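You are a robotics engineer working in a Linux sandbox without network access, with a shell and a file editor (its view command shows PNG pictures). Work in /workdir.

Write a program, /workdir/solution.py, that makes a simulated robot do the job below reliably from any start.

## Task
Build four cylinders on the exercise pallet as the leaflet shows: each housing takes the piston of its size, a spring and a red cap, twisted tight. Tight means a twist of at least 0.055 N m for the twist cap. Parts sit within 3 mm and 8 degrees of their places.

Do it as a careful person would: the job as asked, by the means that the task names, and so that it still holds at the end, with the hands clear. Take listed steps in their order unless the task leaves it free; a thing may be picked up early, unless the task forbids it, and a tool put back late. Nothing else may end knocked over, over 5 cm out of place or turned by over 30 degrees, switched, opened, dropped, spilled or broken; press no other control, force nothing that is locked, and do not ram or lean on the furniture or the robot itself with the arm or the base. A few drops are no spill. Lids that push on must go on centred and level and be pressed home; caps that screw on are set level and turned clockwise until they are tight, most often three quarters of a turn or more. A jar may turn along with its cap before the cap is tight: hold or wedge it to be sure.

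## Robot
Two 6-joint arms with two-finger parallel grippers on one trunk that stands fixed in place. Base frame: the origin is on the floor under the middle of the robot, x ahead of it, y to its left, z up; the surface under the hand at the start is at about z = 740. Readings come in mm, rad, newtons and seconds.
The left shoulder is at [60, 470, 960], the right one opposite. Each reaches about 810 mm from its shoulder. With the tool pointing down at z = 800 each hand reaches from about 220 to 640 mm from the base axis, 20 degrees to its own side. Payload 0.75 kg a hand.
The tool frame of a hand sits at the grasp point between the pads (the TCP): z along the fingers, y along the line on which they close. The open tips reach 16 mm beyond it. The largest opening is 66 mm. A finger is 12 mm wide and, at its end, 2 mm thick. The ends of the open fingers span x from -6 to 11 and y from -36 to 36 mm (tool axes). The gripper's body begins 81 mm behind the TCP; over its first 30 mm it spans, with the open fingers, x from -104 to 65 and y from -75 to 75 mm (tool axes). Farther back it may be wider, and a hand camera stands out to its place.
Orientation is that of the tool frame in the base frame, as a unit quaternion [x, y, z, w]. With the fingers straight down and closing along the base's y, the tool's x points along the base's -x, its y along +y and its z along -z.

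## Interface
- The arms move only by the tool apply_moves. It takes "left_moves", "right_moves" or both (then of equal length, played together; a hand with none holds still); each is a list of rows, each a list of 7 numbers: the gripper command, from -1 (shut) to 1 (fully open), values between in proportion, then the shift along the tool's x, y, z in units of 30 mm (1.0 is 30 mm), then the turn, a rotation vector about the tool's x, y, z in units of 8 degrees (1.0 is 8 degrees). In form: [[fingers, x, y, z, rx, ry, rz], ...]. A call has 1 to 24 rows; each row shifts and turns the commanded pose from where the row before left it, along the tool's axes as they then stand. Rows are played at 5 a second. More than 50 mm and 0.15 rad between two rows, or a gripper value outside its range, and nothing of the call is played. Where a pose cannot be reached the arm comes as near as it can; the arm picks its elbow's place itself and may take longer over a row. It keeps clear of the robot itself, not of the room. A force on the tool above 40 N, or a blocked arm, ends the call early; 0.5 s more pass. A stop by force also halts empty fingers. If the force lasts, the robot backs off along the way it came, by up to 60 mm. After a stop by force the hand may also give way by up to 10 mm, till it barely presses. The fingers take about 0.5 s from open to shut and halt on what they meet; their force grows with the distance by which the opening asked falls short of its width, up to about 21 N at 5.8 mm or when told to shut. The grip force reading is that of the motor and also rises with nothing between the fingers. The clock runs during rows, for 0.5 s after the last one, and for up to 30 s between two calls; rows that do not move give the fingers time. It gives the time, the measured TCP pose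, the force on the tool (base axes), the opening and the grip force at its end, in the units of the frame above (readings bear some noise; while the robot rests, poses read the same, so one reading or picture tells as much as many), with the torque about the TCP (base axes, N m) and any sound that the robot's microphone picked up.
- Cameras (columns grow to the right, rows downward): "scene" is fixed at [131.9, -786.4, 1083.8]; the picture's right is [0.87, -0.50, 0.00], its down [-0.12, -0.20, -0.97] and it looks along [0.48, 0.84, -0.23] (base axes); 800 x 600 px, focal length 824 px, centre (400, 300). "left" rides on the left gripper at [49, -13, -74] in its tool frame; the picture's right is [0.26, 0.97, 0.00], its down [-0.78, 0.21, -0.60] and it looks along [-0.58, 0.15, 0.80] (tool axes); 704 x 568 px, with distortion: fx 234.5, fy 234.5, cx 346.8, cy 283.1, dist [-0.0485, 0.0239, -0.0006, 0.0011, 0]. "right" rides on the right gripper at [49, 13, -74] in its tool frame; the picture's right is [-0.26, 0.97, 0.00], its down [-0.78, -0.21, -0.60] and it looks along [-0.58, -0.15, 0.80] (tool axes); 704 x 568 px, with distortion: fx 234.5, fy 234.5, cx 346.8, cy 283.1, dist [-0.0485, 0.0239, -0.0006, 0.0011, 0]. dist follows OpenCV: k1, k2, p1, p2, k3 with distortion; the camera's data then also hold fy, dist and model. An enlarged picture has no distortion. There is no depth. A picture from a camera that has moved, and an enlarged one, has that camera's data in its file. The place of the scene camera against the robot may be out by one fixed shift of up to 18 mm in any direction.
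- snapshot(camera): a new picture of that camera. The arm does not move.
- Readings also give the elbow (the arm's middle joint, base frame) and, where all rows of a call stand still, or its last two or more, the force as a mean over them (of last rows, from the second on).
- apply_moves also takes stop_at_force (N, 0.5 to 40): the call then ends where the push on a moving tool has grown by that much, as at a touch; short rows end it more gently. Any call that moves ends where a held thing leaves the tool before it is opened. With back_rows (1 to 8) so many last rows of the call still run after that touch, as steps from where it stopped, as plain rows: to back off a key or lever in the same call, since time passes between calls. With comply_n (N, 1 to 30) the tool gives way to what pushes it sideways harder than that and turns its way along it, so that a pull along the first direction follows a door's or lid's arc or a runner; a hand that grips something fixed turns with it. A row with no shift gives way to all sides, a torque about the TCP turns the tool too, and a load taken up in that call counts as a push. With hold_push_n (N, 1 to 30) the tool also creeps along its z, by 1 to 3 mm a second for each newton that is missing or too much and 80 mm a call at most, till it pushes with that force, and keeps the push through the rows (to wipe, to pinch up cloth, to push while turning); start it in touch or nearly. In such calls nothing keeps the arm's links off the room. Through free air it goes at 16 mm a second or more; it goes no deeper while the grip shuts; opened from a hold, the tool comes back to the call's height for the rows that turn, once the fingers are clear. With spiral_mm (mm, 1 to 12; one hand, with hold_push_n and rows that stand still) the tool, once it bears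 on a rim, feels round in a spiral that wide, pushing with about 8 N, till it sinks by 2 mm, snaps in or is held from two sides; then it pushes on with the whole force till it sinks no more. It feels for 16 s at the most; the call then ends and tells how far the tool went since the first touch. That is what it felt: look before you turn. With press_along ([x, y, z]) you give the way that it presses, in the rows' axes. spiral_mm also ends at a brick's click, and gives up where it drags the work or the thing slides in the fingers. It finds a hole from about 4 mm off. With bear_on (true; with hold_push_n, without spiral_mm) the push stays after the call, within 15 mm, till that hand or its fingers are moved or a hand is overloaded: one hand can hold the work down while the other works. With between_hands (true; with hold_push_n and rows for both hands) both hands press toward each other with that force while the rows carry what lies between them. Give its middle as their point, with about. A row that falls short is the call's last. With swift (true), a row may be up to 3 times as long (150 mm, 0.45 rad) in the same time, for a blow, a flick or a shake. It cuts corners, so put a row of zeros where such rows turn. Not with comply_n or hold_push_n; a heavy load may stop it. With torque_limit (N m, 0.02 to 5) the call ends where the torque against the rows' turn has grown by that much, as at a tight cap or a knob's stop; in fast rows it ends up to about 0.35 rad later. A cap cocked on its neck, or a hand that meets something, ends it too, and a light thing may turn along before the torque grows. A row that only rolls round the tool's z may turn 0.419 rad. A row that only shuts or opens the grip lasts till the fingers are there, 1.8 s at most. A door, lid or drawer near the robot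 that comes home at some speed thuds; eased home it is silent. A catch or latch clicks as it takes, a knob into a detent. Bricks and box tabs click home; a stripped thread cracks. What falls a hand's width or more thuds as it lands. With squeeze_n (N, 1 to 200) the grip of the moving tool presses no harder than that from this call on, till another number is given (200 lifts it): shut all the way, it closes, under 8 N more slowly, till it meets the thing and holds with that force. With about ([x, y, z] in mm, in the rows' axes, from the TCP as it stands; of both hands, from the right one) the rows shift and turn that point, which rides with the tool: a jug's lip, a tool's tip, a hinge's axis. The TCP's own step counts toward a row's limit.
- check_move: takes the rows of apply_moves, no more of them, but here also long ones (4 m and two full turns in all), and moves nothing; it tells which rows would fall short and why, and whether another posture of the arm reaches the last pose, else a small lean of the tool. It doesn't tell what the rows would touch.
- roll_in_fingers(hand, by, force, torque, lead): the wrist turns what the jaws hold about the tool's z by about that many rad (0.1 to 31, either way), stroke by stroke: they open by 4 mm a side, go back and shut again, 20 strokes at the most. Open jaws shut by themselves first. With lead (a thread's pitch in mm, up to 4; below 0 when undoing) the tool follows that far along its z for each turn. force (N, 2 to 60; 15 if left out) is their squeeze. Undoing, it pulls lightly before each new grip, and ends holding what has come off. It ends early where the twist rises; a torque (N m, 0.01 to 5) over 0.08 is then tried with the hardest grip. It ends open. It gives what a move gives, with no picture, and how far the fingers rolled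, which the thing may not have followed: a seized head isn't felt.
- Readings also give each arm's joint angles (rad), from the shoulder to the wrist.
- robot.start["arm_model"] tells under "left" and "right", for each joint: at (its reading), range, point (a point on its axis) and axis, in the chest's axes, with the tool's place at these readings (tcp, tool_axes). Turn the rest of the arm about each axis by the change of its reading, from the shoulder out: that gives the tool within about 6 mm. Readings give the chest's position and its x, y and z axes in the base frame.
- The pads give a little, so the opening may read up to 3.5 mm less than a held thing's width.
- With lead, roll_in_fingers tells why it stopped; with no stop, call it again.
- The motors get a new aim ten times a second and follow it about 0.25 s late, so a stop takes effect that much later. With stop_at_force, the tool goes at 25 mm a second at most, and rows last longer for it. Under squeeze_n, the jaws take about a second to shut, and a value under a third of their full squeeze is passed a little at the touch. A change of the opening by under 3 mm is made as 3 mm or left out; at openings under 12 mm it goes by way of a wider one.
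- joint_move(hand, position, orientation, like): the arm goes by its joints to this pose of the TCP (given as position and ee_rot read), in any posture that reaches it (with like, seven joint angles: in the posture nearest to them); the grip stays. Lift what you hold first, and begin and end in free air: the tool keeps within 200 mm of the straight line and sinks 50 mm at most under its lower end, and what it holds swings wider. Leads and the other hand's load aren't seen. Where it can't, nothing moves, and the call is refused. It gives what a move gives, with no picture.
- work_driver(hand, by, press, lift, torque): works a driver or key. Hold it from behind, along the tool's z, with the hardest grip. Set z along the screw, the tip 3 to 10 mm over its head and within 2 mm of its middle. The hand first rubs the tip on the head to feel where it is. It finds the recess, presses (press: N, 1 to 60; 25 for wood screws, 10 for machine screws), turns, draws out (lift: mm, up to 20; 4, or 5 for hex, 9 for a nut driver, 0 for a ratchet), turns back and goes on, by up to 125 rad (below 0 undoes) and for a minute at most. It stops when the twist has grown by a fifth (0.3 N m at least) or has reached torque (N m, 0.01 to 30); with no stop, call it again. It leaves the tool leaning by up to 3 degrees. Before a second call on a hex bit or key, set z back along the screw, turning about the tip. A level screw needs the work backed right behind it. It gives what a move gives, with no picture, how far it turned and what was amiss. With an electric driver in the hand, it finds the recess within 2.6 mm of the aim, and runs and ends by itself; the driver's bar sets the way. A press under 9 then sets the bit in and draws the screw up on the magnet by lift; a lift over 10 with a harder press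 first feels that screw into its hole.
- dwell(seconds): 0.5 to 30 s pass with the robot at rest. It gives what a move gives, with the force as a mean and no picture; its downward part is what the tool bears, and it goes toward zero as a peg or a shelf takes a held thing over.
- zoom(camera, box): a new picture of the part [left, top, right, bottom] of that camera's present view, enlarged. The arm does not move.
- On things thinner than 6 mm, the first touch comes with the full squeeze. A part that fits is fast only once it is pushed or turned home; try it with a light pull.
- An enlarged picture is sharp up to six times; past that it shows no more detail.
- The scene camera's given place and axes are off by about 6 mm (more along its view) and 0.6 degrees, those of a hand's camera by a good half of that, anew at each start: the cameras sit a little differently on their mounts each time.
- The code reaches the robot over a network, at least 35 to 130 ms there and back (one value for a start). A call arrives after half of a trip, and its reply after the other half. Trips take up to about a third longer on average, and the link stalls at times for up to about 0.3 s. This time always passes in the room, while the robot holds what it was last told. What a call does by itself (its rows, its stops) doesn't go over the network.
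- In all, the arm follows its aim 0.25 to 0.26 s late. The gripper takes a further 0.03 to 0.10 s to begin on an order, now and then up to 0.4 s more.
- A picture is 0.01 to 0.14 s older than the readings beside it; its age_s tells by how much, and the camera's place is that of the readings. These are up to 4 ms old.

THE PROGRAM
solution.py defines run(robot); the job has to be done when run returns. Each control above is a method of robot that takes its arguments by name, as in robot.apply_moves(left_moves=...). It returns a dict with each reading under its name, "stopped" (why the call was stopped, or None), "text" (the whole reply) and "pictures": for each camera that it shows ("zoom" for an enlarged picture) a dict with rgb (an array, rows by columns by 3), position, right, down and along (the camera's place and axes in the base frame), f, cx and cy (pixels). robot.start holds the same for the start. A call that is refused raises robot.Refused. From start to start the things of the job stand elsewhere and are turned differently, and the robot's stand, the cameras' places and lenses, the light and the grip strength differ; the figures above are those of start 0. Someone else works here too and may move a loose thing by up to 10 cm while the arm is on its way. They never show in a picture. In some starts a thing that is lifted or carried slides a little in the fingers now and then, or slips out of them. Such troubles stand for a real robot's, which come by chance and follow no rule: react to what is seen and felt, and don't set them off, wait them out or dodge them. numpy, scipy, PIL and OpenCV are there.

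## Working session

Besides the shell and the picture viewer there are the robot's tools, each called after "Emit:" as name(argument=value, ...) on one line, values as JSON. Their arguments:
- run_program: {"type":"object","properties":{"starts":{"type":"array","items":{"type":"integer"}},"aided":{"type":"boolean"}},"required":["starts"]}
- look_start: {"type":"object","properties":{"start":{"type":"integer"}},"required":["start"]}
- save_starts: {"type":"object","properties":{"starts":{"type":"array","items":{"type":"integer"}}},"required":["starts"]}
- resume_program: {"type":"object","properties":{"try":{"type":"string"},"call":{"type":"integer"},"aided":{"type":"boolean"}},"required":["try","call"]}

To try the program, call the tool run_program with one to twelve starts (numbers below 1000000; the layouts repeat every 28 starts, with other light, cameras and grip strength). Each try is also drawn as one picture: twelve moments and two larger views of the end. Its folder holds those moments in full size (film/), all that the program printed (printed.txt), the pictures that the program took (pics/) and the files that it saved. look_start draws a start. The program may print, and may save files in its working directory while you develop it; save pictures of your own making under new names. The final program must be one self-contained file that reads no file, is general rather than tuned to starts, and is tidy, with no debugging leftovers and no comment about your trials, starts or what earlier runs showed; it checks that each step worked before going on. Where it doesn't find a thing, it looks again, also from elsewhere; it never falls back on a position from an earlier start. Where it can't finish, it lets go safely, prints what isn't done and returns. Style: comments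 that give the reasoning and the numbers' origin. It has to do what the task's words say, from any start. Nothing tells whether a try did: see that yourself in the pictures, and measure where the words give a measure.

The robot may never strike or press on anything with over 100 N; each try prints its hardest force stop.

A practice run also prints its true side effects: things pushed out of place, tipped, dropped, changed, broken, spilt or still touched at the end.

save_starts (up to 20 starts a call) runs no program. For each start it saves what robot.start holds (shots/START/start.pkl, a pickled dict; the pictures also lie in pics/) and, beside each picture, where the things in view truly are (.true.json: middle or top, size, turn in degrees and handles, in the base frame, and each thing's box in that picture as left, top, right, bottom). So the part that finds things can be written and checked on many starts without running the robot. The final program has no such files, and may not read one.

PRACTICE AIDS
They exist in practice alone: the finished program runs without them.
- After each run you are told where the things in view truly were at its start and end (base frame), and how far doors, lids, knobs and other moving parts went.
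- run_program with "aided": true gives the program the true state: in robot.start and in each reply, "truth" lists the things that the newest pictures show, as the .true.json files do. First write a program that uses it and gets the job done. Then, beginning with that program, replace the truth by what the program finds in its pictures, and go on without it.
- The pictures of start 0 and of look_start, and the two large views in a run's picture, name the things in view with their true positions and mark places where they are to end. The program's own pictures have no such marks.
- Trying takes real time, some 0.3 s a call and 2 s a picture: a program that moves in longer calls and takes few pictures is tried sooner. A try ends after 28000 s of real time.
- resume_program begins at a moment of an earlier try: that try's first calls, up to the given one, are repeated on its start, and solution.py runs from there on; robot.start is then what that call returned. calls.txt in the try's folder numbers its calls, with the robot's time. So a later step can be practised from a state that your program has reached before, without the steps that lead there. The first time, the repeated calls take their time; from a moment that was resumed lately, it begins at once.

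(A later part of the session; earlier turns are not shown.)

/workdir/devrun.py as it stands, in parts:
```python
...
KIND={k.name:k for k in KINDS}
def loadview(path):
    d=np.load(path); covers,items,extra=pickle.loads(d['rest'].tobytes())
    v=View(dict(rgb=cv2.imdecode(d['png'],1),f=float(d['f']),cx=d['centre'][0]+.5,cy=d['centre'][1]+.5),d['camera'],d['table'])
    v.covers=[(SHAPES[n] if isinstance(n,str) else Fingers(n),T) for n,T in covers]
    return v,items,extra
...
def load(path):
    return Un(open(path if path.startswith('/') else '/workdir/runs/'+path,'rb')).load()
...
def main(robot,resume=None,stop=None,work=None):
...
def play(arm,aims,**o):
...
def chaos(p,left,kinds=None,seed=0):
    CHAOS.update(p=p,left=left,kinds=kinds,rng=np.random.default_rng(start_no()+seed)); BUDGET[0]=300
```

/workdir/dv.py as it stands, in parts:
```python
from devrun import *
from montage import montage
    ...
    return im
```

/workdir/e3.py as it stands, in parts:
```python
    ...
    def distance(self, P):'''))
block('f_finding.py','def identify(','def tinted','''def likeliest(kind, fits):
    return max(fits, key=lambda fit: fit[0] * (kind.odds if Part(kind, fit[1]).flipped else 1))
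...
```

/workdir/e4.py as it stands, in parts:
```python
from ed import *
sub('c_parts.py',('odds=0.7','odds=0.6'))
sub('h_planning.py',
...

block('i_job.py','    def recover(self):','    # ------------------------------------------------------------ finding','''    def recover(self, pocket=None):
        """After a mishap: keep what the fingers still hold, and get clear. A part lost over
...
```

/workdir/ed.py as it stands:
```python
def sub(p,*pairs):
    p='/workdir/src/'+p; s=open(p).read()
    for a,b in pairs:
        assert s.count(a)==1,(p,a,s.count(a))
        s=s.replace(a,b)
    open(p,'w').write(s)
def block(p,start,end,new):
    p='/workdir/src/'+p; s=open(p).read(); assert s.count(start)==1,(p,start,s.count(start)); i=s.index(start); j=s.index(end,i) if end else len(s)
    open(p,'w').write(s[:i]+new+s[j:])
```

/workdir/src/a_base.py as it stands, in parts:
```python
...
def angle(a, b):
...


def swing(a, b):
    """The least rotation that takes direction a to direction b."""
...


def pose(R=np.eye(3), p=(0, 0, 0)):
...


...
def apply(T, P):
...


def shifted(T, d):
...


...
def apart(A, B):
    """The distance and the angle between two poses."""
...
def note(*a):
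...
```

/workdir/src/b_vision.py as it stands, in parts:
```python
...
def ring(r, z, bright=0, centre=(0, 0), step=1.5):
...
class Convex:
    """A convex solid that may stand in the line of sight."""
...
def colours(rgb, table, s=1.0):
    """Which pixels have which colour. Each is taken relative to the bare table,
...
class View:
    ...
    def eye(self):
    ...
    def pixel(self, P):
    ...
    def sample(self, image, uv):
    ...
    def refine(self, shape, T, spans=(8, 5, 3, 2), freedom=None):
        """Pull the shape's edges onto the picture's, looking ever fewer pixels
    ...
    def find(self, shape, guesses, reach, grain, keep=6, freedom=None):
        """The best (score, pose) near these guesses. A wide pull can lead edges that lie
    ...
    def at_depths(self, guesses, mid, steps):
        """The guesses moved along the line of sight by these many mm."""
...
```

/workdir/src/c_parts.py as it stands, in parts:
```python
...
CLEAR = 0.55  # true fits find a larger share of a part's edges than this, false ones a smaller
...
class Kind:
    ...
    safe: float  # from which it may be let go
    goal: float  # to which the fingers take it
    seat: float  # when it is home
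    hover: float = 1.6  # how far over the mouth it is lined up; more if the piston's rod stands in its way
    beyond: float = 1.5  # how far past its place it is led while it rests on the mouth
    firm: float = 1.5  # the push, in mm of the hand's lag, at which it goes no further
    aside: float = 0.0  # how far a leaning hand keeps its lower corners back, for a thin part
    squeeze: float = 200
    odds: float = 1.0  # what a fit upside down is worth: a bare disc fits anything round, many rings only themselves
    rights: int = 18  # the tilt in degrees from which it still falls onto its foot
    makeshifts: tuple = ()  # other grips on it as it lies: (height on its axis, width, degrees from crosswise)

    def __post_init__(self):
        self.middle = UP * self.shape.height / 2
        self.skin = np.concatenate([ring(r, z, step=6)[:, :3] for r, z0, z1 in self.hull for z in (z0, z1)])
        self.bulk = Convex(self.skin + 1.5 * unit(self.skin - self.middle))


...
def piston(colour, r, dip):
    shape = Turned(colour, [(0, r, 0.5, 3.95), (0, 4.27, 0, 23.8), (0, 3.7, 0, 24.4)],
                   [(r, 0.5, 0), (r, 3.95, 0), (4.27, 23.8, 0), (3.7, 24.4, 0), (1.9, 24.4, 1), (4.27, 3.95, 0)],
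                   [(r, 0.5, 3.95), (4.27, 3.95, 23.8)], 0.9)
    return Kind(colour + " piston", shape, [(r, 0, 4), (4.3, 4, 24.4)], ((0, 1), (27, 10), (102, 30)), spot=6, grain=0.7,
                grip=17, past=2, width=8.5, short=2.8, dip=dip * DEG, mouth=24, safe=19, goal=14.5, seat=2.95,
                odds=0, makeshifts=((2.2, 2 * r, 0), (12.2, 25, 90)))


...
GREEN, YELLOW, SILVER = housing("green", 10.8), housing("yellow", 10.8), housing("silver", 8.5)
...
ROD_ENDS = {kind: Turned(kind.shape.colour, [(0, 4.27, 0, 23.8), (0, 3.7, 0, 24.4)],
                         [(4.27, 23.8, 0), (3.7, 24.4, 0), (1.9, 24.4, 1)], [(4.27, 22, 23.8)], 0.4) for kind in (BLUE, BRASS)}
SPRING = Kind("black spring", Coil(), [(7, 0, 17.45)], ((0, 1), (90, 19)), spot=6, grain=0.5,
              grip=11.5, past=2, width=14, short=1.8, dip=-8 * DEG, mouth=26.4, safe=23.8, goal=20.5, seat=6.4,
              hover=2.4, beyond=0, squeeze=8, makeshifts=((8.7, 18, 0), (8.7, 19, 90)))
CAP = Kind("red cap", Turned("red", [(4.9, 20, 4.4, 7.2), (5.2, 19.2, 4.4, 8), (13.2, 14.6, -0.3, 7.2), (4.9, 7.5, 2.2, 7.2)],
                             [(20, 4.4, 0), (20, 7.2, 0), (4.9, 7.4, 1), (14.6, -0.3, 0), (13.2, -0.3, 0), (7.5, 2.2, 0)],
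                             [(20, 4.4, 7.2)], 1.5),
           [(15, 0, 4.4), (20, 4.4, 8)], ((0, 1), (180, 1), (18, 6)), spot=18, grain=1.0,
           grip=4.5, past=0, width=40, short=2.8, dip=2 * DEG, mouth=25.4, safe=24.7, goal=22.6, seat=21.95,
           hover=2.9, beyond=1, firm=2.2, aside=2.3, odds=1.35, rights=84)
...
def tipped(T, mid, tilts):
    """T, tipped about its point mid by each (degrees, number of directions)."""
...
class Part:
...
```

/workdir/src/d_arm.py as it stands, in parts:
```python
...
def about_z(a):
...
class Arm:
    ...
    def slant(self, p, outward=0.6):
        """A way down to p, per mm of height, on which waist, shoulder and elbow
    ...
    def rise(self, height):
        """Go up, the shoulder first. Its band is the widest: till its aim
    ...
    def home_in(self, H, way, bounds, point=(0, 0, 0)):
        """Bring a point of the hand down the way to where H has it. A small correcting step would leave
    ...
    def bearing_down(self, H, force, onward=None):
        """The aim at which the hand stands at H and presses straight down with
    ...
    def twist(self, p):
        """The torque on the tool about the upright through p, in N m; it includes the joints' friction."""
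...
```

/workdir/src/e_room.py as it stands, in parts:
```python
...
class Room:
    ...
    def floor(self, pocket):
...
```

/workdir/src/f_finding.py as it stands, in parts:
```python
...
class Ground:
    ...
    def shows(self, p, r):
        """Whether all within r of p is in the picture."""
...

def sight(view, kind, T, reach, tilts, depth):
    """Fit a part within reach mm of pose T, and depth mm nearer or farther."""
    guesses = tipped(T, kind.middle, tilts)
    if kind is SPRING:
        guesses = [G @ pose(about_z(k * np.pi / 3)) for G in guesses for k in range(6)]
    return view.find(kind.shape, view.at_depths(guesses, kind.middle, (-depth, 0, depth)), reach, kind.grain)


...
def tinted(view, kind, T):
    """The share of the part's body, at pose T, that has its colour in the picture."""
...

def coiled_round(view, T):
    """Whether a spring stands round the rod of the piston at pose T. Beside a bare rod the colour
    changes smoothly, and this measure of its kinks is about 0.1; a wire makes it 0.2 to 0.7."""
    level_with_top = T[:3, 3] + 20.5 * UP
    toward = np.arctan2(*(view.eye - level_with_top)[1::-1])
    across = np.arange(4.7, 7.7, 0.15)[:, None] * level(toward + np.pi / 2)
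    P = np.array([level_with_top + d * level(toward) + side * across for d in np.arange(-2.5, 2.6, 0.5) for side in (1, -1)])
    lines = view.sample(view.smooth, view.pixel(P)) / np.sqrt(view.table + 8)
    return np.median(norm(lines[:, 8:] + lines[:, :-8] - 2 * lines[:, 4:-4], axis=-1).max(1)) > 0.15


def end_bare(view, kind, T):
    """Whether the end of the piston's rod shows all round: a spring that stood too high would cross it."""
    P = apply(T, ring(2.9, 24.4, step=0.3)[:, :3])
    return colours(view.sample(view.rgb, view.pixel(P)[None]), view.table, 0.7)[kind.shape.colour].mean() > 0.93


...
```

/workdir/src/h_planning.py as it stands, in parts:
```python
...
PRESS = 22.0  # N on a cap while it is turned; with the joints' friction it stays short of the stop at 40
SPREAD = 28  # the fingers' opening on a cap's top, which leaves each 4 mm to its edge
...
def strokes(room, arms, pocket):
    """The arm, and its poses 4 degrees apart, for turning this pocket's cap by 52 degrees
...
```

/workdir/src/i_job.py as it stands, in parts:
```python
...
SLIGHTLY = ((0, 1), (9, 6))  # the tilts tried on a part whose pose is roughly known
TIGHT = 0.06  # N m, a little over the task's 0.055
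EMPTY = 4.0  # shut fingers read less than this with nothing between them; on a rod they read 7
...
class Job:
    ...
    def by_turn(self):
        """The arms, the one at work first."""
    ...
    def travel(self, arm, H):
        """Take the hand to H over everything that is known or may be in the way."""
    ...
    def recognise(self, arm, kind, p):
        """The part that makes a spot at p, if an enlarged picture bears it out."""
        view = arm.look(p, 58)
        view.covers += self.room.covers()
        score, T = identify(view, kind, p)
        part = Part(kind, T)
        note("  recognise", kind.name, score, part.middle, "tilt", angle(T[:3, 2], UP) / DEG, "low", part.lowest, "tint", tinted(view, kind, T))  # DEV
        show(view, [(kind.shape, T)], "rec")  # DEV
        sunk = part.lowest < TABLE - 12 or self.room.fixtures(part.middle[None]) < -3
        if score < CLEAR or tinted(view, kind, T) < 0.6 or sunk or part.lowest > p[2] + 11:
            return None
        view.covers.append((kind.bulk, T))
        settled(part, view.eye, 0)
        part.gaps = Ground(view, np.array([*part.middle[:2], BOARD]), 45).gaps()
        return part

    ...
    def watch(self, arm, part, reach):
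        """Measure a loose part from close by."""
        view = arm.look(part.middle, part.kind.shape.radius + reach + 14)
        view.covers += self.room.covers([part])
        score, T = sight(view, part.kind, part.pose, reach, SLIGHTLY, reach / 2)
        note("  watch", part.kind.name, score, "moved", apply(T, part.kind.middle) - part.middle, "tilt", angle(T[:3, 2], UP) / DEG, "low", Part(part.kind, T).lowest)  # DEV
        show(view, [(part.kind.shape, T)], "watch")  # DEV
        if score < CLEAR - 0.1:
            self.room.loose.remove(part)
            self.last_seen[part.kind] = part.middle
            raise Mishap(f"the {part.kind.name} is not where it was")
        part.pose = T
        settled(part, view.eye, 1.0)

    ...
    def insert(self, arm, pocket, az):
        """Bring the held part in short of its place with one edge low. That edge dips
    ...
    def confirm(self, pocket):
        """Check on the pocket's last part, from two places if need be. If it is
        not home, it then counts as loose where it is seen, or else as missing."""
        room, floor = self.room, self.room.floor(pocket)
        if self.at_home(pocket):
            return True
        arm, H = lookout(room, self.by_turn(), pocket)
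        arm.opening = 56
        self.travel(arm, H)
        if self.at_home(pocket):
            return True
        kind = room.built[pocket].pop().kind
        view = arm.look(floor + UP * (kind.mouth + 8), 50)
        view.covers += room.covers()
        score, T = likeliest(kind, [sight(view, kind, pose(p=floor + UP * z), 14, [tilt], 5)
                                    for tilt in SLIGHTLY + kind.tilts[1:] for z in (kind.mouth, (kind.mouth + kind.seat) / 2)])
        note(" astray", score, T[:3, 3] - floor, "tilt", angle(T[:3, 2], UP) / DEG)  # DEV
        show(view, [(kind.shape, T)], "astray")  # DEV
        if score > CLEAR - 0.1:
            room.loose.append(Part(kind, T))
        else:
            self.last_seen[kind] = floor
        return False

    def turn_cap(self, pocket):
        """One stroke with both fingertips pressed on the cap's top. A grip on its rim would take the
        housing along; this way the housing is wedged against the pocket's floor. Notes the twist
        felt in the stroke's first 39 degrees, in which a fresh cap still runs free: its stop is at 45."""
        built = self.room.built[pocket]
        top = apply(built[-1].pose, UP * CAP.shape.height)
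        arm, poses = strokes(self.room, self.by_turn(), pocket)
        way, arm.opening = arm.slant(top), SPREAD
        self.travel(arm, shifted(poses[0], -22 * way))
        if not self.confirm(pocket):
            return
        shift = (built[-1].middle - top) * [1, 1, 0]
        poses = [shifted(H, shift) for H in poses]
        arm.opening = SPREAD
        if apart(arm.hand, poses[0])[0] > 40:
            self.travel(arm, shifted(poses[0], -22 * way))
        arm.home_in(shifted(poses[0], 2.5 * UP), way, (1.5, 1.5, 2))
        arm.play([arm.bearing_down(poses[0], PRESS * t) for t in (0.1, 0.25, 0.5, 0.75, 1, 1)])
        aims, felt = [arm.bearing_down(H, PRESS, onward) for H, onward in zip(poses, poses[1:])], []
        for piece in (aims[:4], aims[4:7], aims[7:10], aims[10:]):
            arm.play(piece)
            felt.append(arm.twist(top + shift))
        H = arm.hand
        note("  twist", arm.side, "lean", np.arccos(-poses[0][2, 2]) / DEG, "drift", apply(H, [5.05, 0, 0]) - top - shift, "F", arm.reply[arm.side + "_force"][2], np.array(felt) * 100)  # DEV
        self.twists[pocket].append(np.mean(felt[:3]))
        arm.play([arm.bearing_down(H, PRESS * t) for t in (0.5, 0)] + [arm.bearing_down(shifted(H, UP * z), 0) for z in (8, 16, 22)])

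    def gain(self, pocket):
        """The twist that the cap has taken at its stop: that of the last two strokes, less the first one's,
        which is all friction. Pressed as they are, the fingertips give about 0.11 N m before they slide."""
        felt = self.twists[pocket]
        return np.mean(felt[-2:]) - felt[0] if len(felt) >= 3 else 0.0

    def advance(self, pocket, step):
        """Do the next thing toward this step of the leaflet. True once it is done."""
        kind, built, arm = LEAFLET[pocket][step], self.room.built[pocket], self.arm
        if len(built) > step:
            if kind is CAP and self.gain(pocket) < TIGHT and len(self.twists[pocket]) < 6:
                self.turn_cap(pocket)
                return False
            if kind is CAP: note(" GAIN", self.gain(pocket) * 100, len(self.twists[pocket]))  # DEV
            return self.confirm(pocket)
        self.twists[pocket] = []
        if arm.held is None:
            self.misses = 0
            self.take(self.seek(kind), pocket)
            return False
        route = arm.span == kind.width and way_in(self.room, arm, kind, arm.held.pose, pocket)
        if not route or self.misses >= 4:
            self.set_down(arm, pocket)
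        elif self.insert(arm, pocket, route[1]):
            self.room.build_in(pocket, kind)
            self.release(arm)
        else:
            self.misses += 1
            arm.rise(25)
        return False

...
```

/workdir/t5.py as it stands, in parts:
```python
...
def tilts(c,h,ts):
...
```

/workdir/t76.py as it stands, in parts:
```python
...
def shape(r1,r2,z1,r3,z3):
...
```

```bash
cd /workdir && cat > e1.py <<'E'
from ed import *
block('f_finding.py','def sight(','def coiled_round','''def tint(view, kind, P):
    """The share of these points, of those that show, that has the part's colour in the picture."""
    P = P[view.shows(P)]
    if len(P) == 0:
        return 0.0
    return colours(view.sample(view.rgb, view.pixel(P)[None]), view.table, 0.7)[kind.shape.colour].mean()


def sight(view, kind, T, reach, tilts, depth):
    """Fit a part within reach mm of pose T, and depth mm nearer or farther. Rings of
    another part may fit too, but a true fit has the part's colour on 70 % of its body or more."""
    guesses = tipped(T, kind.middle, tilts)
    if kind is SPRING:
        guesses = [G @ pose(about_z(k * np.pi / 3)) for G in guesses for k in range(6)]
    score, T = view.find(kind.shape, view.at_depths(guesses, kind.middle, (-depth, 0, depth)), reach, kind.grain)
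    return score * (1 if kind is SPRING else min(1, tint(view, kind, apply(T, kind.body)) / 0.7) ** 2), T


def likeliest(kind, fits):
    return max(fits, key=lambda fit: fit[0] * (kind.odds if Part(kind, fit[1]).flipped else 1))


def identify(view, kind, p, tilts):
    """Fit a part at a spot, at any of these tilts. The first fit may have got only
    the widest part of its outline right, so tilts round that one are tried too."""
    first = likeliest(kind, [sight(view, kind, pose(p=p - kind.middle), 10, [tilt], 7) for tilt in tilts])
    if kind is SPRING or first[0] < 0.25:
        return first
    return likeliest(kind, [first, sight(view, kind, first[1], 5, ((0, 1), (6, 6), (12, 12), (18, 18)), 3)])


def stands_out(view, part):
    """Whether the part's colour ends with it. The holder and the leaflet are large patches of silver."""
    if part.kind is SPRING:
        return True
    reach = norm(part.kind.skin - part.kind.middle, axis=1).max() + 2
    facing = pose(swing(UP, view.eye - part.middle), part.middle)
    return tint(view, part.kind, apply(facing, ring(reach, 0)[:, :3])) < 0.45


''')
sub('f_finding.py',('''    P = apply(T, ring(2.9, 24.4, step=0.3)[:, :3])
    return colours(view.sample(view.rgb, view.pixel(P)[None]), view.table, 0.7)[kind.shape.colour].mean() > 0.93
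''','''    return tint(view, kind, apply(T, ring(2.9, 24.4, step=0.3)[:, :3])) > 0.93
'''))
sub('c_parts.py',('''        self.bulk = Convex(''','''        self.body = np.concatenate([ring(0.8 * r, z, step=r / 3)[:, :3] for r, z0, z1 in self.hull for z in np.arange(z0 + 1, z1, 3)])
        self.bulk = Convex('''),
 ('width=14, short=1.8, dip=-8','width=14, short=0.8, dip=-8'),('hover=2.4, beyond=0, squeeze','hover=2.4, beyond=0.8, squeeze'))
sub('i_job.py',('''TIGHT = 0.06''','''ANYHOW = tuple((tilt, round(16 * np.sin(tilt * DEG))) for tilt in range(20, 180, 20))  # on one that has fallen
TIGHT = 0.06'''),
('''        score, T = identify(view, kind, p)
''','''        score, T = identify(view, kind, p, kind.tilts)
        if score < CLEAR + 0.1 and kind in self.last_seen:  # it may lean on anything
            score, T = max((score, T), identify(view, kind, p, ANYHOW), key=SCORE)
'''),
('''"tint", tinted(view, kind, T))  # DEV''','''"out", stands_out(view, part))  # DEV'''),
('''if score < CLEAR or tinted(view, kind, T) < 0.6 or sunk''','''if score < CLEAR or not stands_out(view, part) or sunk'''),
('''        if score < CLEAR - 0.1:
            self.room.loose.remove(part)''','''        if score < 0.38:  # a piston seen end on shows few of its edges
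            self.room.loose.remove(part)'''))
block('i_job.py','    def turn_cap(','    def advance(','''    def turn_cap(self, pocket):
        """One stroke with both fingertips pressed on the cap's top. A grip on its rim would take the
        housing along; this way the housing is wedged against the pocket's floor. The twist is felt
        16 degrees into the stroke, where a fresh cap still runs free: its stop is at 45."""
        built = self.room.built[pocket]
        top = apply(built[-1].pose, UP * CAP.shape.height)
        arm, poses = strokes(self.room, self.by_turn(), pocket)
        way, arm.opening = arm.slant(top), SPREAD
        self.travel(arm, shifted(poses[0], -22 * way))
        if not self.confirm(pocket):
            return
        shift = (built[-1].middle - top) * [1, 1, 0]
        poses = [shifted(H, shift) for H in poses]
        arm.opening = SPREAD
        if apart(arm.hand, poses[0])[0] > 40:
            self.travel(arm, shifted(poses[0], -22 * way))
        arm.home_in(shifted(poses[0], 2.5 * UP), way, (1.5, 1.5, 2))
        arm.play([arm.bearing_down(poses[0], PRESS * t) for t in (0.1, 0.25, 0.5, 0.75, 1, 1)])
        aims, felt = [arm.bearing_down(H, PRESS, onward) for H, onward in zip(poses, poses[1:])], self.twists[pocket]
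        arm.play(aims[:4])
        felt.append(arm.twist(top + shift))
        note("  twist", arm.side, "lean", np.arccos(-poses[0][2, 2]) / DEG, "F", np.array(arm.reply[arm.side + "_force"]), np.array(felt) * 100)  # DEV
        if felt[-1] - felt[0] < TIGHT:  # at its stop, going on would only rub the cap
            arm.play(aims[4:])
        arm.play([arm.bearing_down(arm.hand, PRESS * t) for t in (0.5, 0)])
        arm.rise(22)

    def gain(self, pocket):
        """The twist that the cap has taken in each of the last two strokes, less the first one's, which is
        all the joints' friction. Pressed as they are, the fingertips give about 0.12 N m before they slide."""
        felt = self.twists[pocket]
        return min(felt[-2:]) - felt[0] if len(felt) >= 3 else 0.0

''')
E
python3 e1.py && cat > t83.py <<'E'
from dv import *
for r,n,k in (('060_start285',87,SILVER),('060_start285',97,SILVER),('060_start285',110,SILVER),('060_start285',256,SILVER),('060_start285',128,SILVER),('060_start285',90,SPRING)):
    v,items,_=loadview('runs/%s/x%04d_rec.npz'%(r,n)); T=items[0][1]
    p=apply(T,k.middle); p=v.eye+(p-v.eye)*(757-v.eye[2])/(p[2]-v.eye[2])
    t=time.time(); s,T=identify(v,k,p,ANYHOW); P=Part(k,T); print(n,'%.2f'%s,P.middle,angle(T[:3,2],UP)/DEG,P.lowest,stands_out(v,P),time.time()-t)
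E
OMP_NUM_THREADS=1 python3 t83.py
```

```text
87 0.86 [563.1 269.  770.5] 133.7773561480043 747.4291782267929 True 2.0490431785583496
97 0.82 [562.7 269.6 770.1] 46.827973959563664 746.9345338834014 True 2.049018383026123
110 0.58 [706.  194.7 784.9] 78.27645044636628 762.7509202489273 False 1.8370180130004883
256 0.68 [769.2 135.8 781.5] 99.59706265369377 759.8692700684153 False 2.1691977977752686
128 0.63 [725.1 244.2 736.3] 123.26607822840582 712.7611943518648 False 2.0663235187530518
90 0.36 [567.5 249.  736.1] 14.771768833402582 725.9001310999766 True 2.8188281059265137
```

```bash
cd /workdir && cat > e2.py <<'E'
from ed import *
block('f_finding.py','def likeliest(','def stands_out','''def likeliest(view, kind, fits):
    """The best fit, given that a part's two ends are not equally easy to fit."""
    def worth(fit):
        part = Part(kind, fit[1])
        if kind in ROD_ENDS:  # a piston cannot stand on its rod
            return 0 if part.flipped else fit[0]
        return fit[0] * (kind.odds if part.pose[:3, 2] @ (view.eye - part.middle) < 0 else 1)

    return max(fits, key=worth)


def identify(view, kind, p, tilts):
    """Fit a part at a spot, at any of these tilts. The first fit may have got only
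    the widest part of its outline right, so tilts round that one are tried too."""
    first = likeliest(view, kind, [sight(view, kind, pose(p=p - kind.middle), 10, [tilt], 7) for tilt in tilts])
    if kind is SPRING or first[0] < 0.25:
        return first
    return likeliest(view, kind, [first, sight(view, kind, first[1], 5, ((0, 1), (6, 6), (12, 12), (18, 18)), 3)])


''')
sub('c_parts.py',('odds=0, makeshifts','makeshifts'),('what a fit upside down is worth','what a fit of its underside is worth'))
sub('i_job.py',('''        if score < CLEAR + 0.1 and kind in self.last_seen:  # it may lean on anything
            score, T = max((score, T), identify(view, kind, p, ANYHOW), key=SCORE)
''','''        if kind in self.last_seen:  # it may lean on anything
            score, T = likeliest(view, kind, [(score, T), identify(view, kind, p, ANYHOW)])
'''),('''        score, T = likeliest(kind, [sight(view, kind, pose(p=floor + UP * z), 14, [tilt], 5)
                                    for''','''        score, T = likeliest(view, kind, [sight(view, kind, pose(p=floor + UP * z), 14, [tilt], 5)
                                          for'''))
E
python3 e2.py; OMP_NUM_THREADS=1 python3 t83.py; cat > t84.py <<'E'
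# would ANYHOW spoil good fits?
from dv import *
import random,collections
random.seed(3)
F=glob.glob('runs/060_*/x*_rec.npz')+glob.glob('runs/054_*/x*_rec.npz'); random.shuffle(F); N=collections.Counter()
for f in F:
    d=np.load(f); name,T=pickle.loads(d['rest'].tobytes())[1][0]; k=KIND[name]
    key=(name,int(angle(T[:3,2],UP)/DEG+20)//40)
    if N[key]>=4 or k is SPRING and N[key]>=3: continue
    v,items,_=loadview(f); s0=v.refine(k.shape,T,(2,))[0]
    if s0<.56 or not stands_out(v,Part(k,T)): continue
    N[key]+=1
    p=apply(T,k.middle); p=v.eye+(p-v.eye)*(757-v.eye[2])/(p[2]-v.eye[2])
    s1,T1=identify(v,k,p,k.tilts); s2,T2=identify(v,k,p,ANYHOW); s,T3=likeliest(v,k,[(s1,T1),(s2,T2)])
    a=angle(T[:3,2],T3[:3,2])/DEG
    print(f[6:8],f[14:17],f[20:24],name[:8],'t%d %.2f | %.2f t%d | %.2f t%d'%(angle(T[:3,2],UP)/DEG,s0,s1,angle(T1[:3,2],UP)/DEG,s2,angle(T2[:3,2],UP)/DEG),'!!! %d'%a if min(a,180-a if k is SPRING else 999)>8 else '')
E
OMP_NUM_THREADS=1 python3 t84.py | sort -k4
```

```text
87 0.82 [563.2 269.  770.1] 46.74811958824136 746.9912135392669 True 2.0535459518432617
97 0.82 [562.7 269.6 770.1] 46.827973959563664 746.9345338834014 True 1.9904453754425049
110 0.44 [712.3 186.8 763.7] 51.425336033308625 740.2812744830276 False 1.8047287464141846
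256 0.68 [769.2 135.8 781.5] 99.59706265369377 759.8692700684153 False 2.04292368888855
128 0.63 [725.1 244.2 736.3] 123.26607822840582 712.7611943518648 False 1.8856794834136963
90 0.36 [567.5 249.  736.1] 14.771768833402582 725.9001310999766 True 2.681281089782715
54 266 395_ black sp t0 0.83 | 0.83 t0 | 0.64 t21 
60 290 300_ black sp t0 0.83 | 0.83 t0 | 0.65 t163 
60 283 526_ black sp t0 0.87 | 0.87 t0 | 0.67 t104 
60 290 594_ black sp t21 0.63 | 0.65 t22 | 0.27 t159 
54 259 394_ black sp t89 0.90 | 0.91 t89 | 0.53 t99 
54 258 490_ black sp t90 0.89 | 0.89 t90 | 0.90 t89 
60 286 753_ black sp t90 0.89 | 0.90 t90 | 0.48 t92 
54 274 041_ blue pis t0 0.69 | 0.69 t0 | 0.69 t0 
60 280 145_ blue pis t0 0.70 | 0.70 t0 | 0.70 t0 
60 281 181_ blue pis t0 0.75 | 0.75 t0 | 0.75 t0 
54 274 273_ blue pis t0 0.79 | 0.80 t0 | 0.80 t0 
54 254 070_ blue pis t102 0.80 | 0.80 t102 | 0.80 t102 
60 282 180_ blue pis t104 0.68 | 0.67 t104 | 0.67 t104 
54 256 051_ blue pis t105 0.76 | 0.76 t104 | 0.76 t104 
54 266 139_ blue pis t121 0.57 | 0.07 t120 | 0.10 t65 !!! 162
54 254 097_ blue pis t26 0.65 | 0.66 t26 | 0.65 t26 
60 286 441_ blue pis t27 0.74 | 0.74 t27 | 0.74 t27 
54 275 043_ blue pis t30 0.80 | 0.80 t30 | 0.80 t30 
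54 277 144_ blue pis t47 0.77 | 0.08 t48 | 0.10 t117 !!! 164
60 291 052_ blue pis t62 0.68 | 0.05 t119 | 0.06 t62 
54 255 269_ blue pis t99 0.66 | 0.67 t99 | 0.67 t99 
60 283 328_ blue pis t99 0.68 | 0.68 t99 | 0.68 t99 
54 255 265_ blue pis t99 0.70 | 0.71 t99 | 0.70 t99 
54 255 147_ brass pi t0 0.78 | 0.78 t0 | 0.78 t0 
54 275 205_ brass pi t0 0.81 | 0.81 t0 | 0.81 t0 
60 285 046_ brass pi t0 0.82 | 0.83 t0 | 0.83 t0 
60 284 039_ brass pi t1 0.82 | 0.83 t1 | 0.83 t1 
60 288 207_ brass pi t102 0.66 | 0.66 t102 | 0.66 t102 
60 288 203_ brass pi t102 0.66 | 0.66 t102 | 0.66 t106 
60 286 218_ brass pi t107 0.67 | 0.66 t108 | 0.67 t109 
60 287 276_ brass pi t107 0.69 | 0.69 t107 | 0.69 t107 
60 288 047_ brass pi t97 0.68 | 0.69 t97 | 0.68 t97 
60 288 160_ brass pi t97 0.73 | 0.74 t100 | 0.73 t97 
60 291 278_ brass pi t98 0.69 | 0.69 t101 | 0.70 t98 
60 287 240_ brass pi t99 0.66 | 0.66 t99 | 0.66 t99 
60 290 130_ green ho t0 0.72 | 0.72 t0 | 0.62 t1 
54 266 072_ green ho t0 0.76 | 0.76 t0 | 0.76 t0 
60 285 044_ green ho t0 0.82 | 0.82 t0 | 0.82 t0 
54 254 038_ green ho t15 0.73 | 0.73 t15 | 0.74 t14 
54 254 067_ green ho t21 0.74 | 0.75 t21 | 0.75 t21 
60 282 072_ green ho t21 0.75 | 0.75 t21 | 0.75 t21 
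60 282 130_ green ho t21 0.77 | 0.77 t21 | 0.76 t21 
60 289 124_ green ho t21 0.83 | 0.83 t21 | 0.83 t21 
60 284 559_ red cap t0 0.83 | 0.83 t0 | 0.82 t0 
60 291 651_ red cap t0 0.86 | 0.86 t0 | 0.86 t0 
54 274 655_ red cap t1 0.79 | 0.79 t1 | 0.79 t1 
54 266 708_ red cap t1 0.81 | 0.81 t1 | 0.81 t1 
60 283 720_ red cap t53 0.83 | 0.83 t53 | 0.84 t53 
54 277 045_ silver h t0 0.78 | 0.78 t0 | 0.54 t19 
60 285 071_ silver h t0 0.79 | 0.79 t0 | 0.79 t0 
60 288 039_ silver h t0 0.82 | 0.82 t0 | 0.82 t0 
54 275 048_ silver h t0 0.87 | 0.87 t0 | 0.87 t0 
60 283 066_ yellow h t0 0.81 | 0.81 t0 | 0.59 t34 
54 254 068_ yellow h t0 0.82 | 0.82 t0 | 0.82 t0 
60 289 072_ yellow h t0 0.84 | 0.84 t0 | 0.84 t0 
60 283 038_ yellow h t0 0.87 | 0.87 t0 | 0.87 t0 
60 291 098_ yellow h t179 0.83 | 0.83 t179 | 0.45 t0 
60 291 101_ yellow h t179 0.83 | 0.84 t179 | 0.83 t179 
60 291 081_ yellow h t23 0.78 | 0.79 t23 | 0.79 t23 
60 291 038_ yellow h t23 0.80 | 0.80 t23 | 0.80 t23 
60 291 124_ yellow h t90 0.70 | 0.71 t90 | 0.71 t90 
```

```bash
cd /workdir && cat > solution.py <<'E'
import sys; sys.path.insert(0,'/workdir')
import devrun
def run(robot):
    devrun.chaos(0.03,3); devrun.main(robot,stop='zzz')
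E
python3 -c "import devrun"
```

```text
(no output)
```

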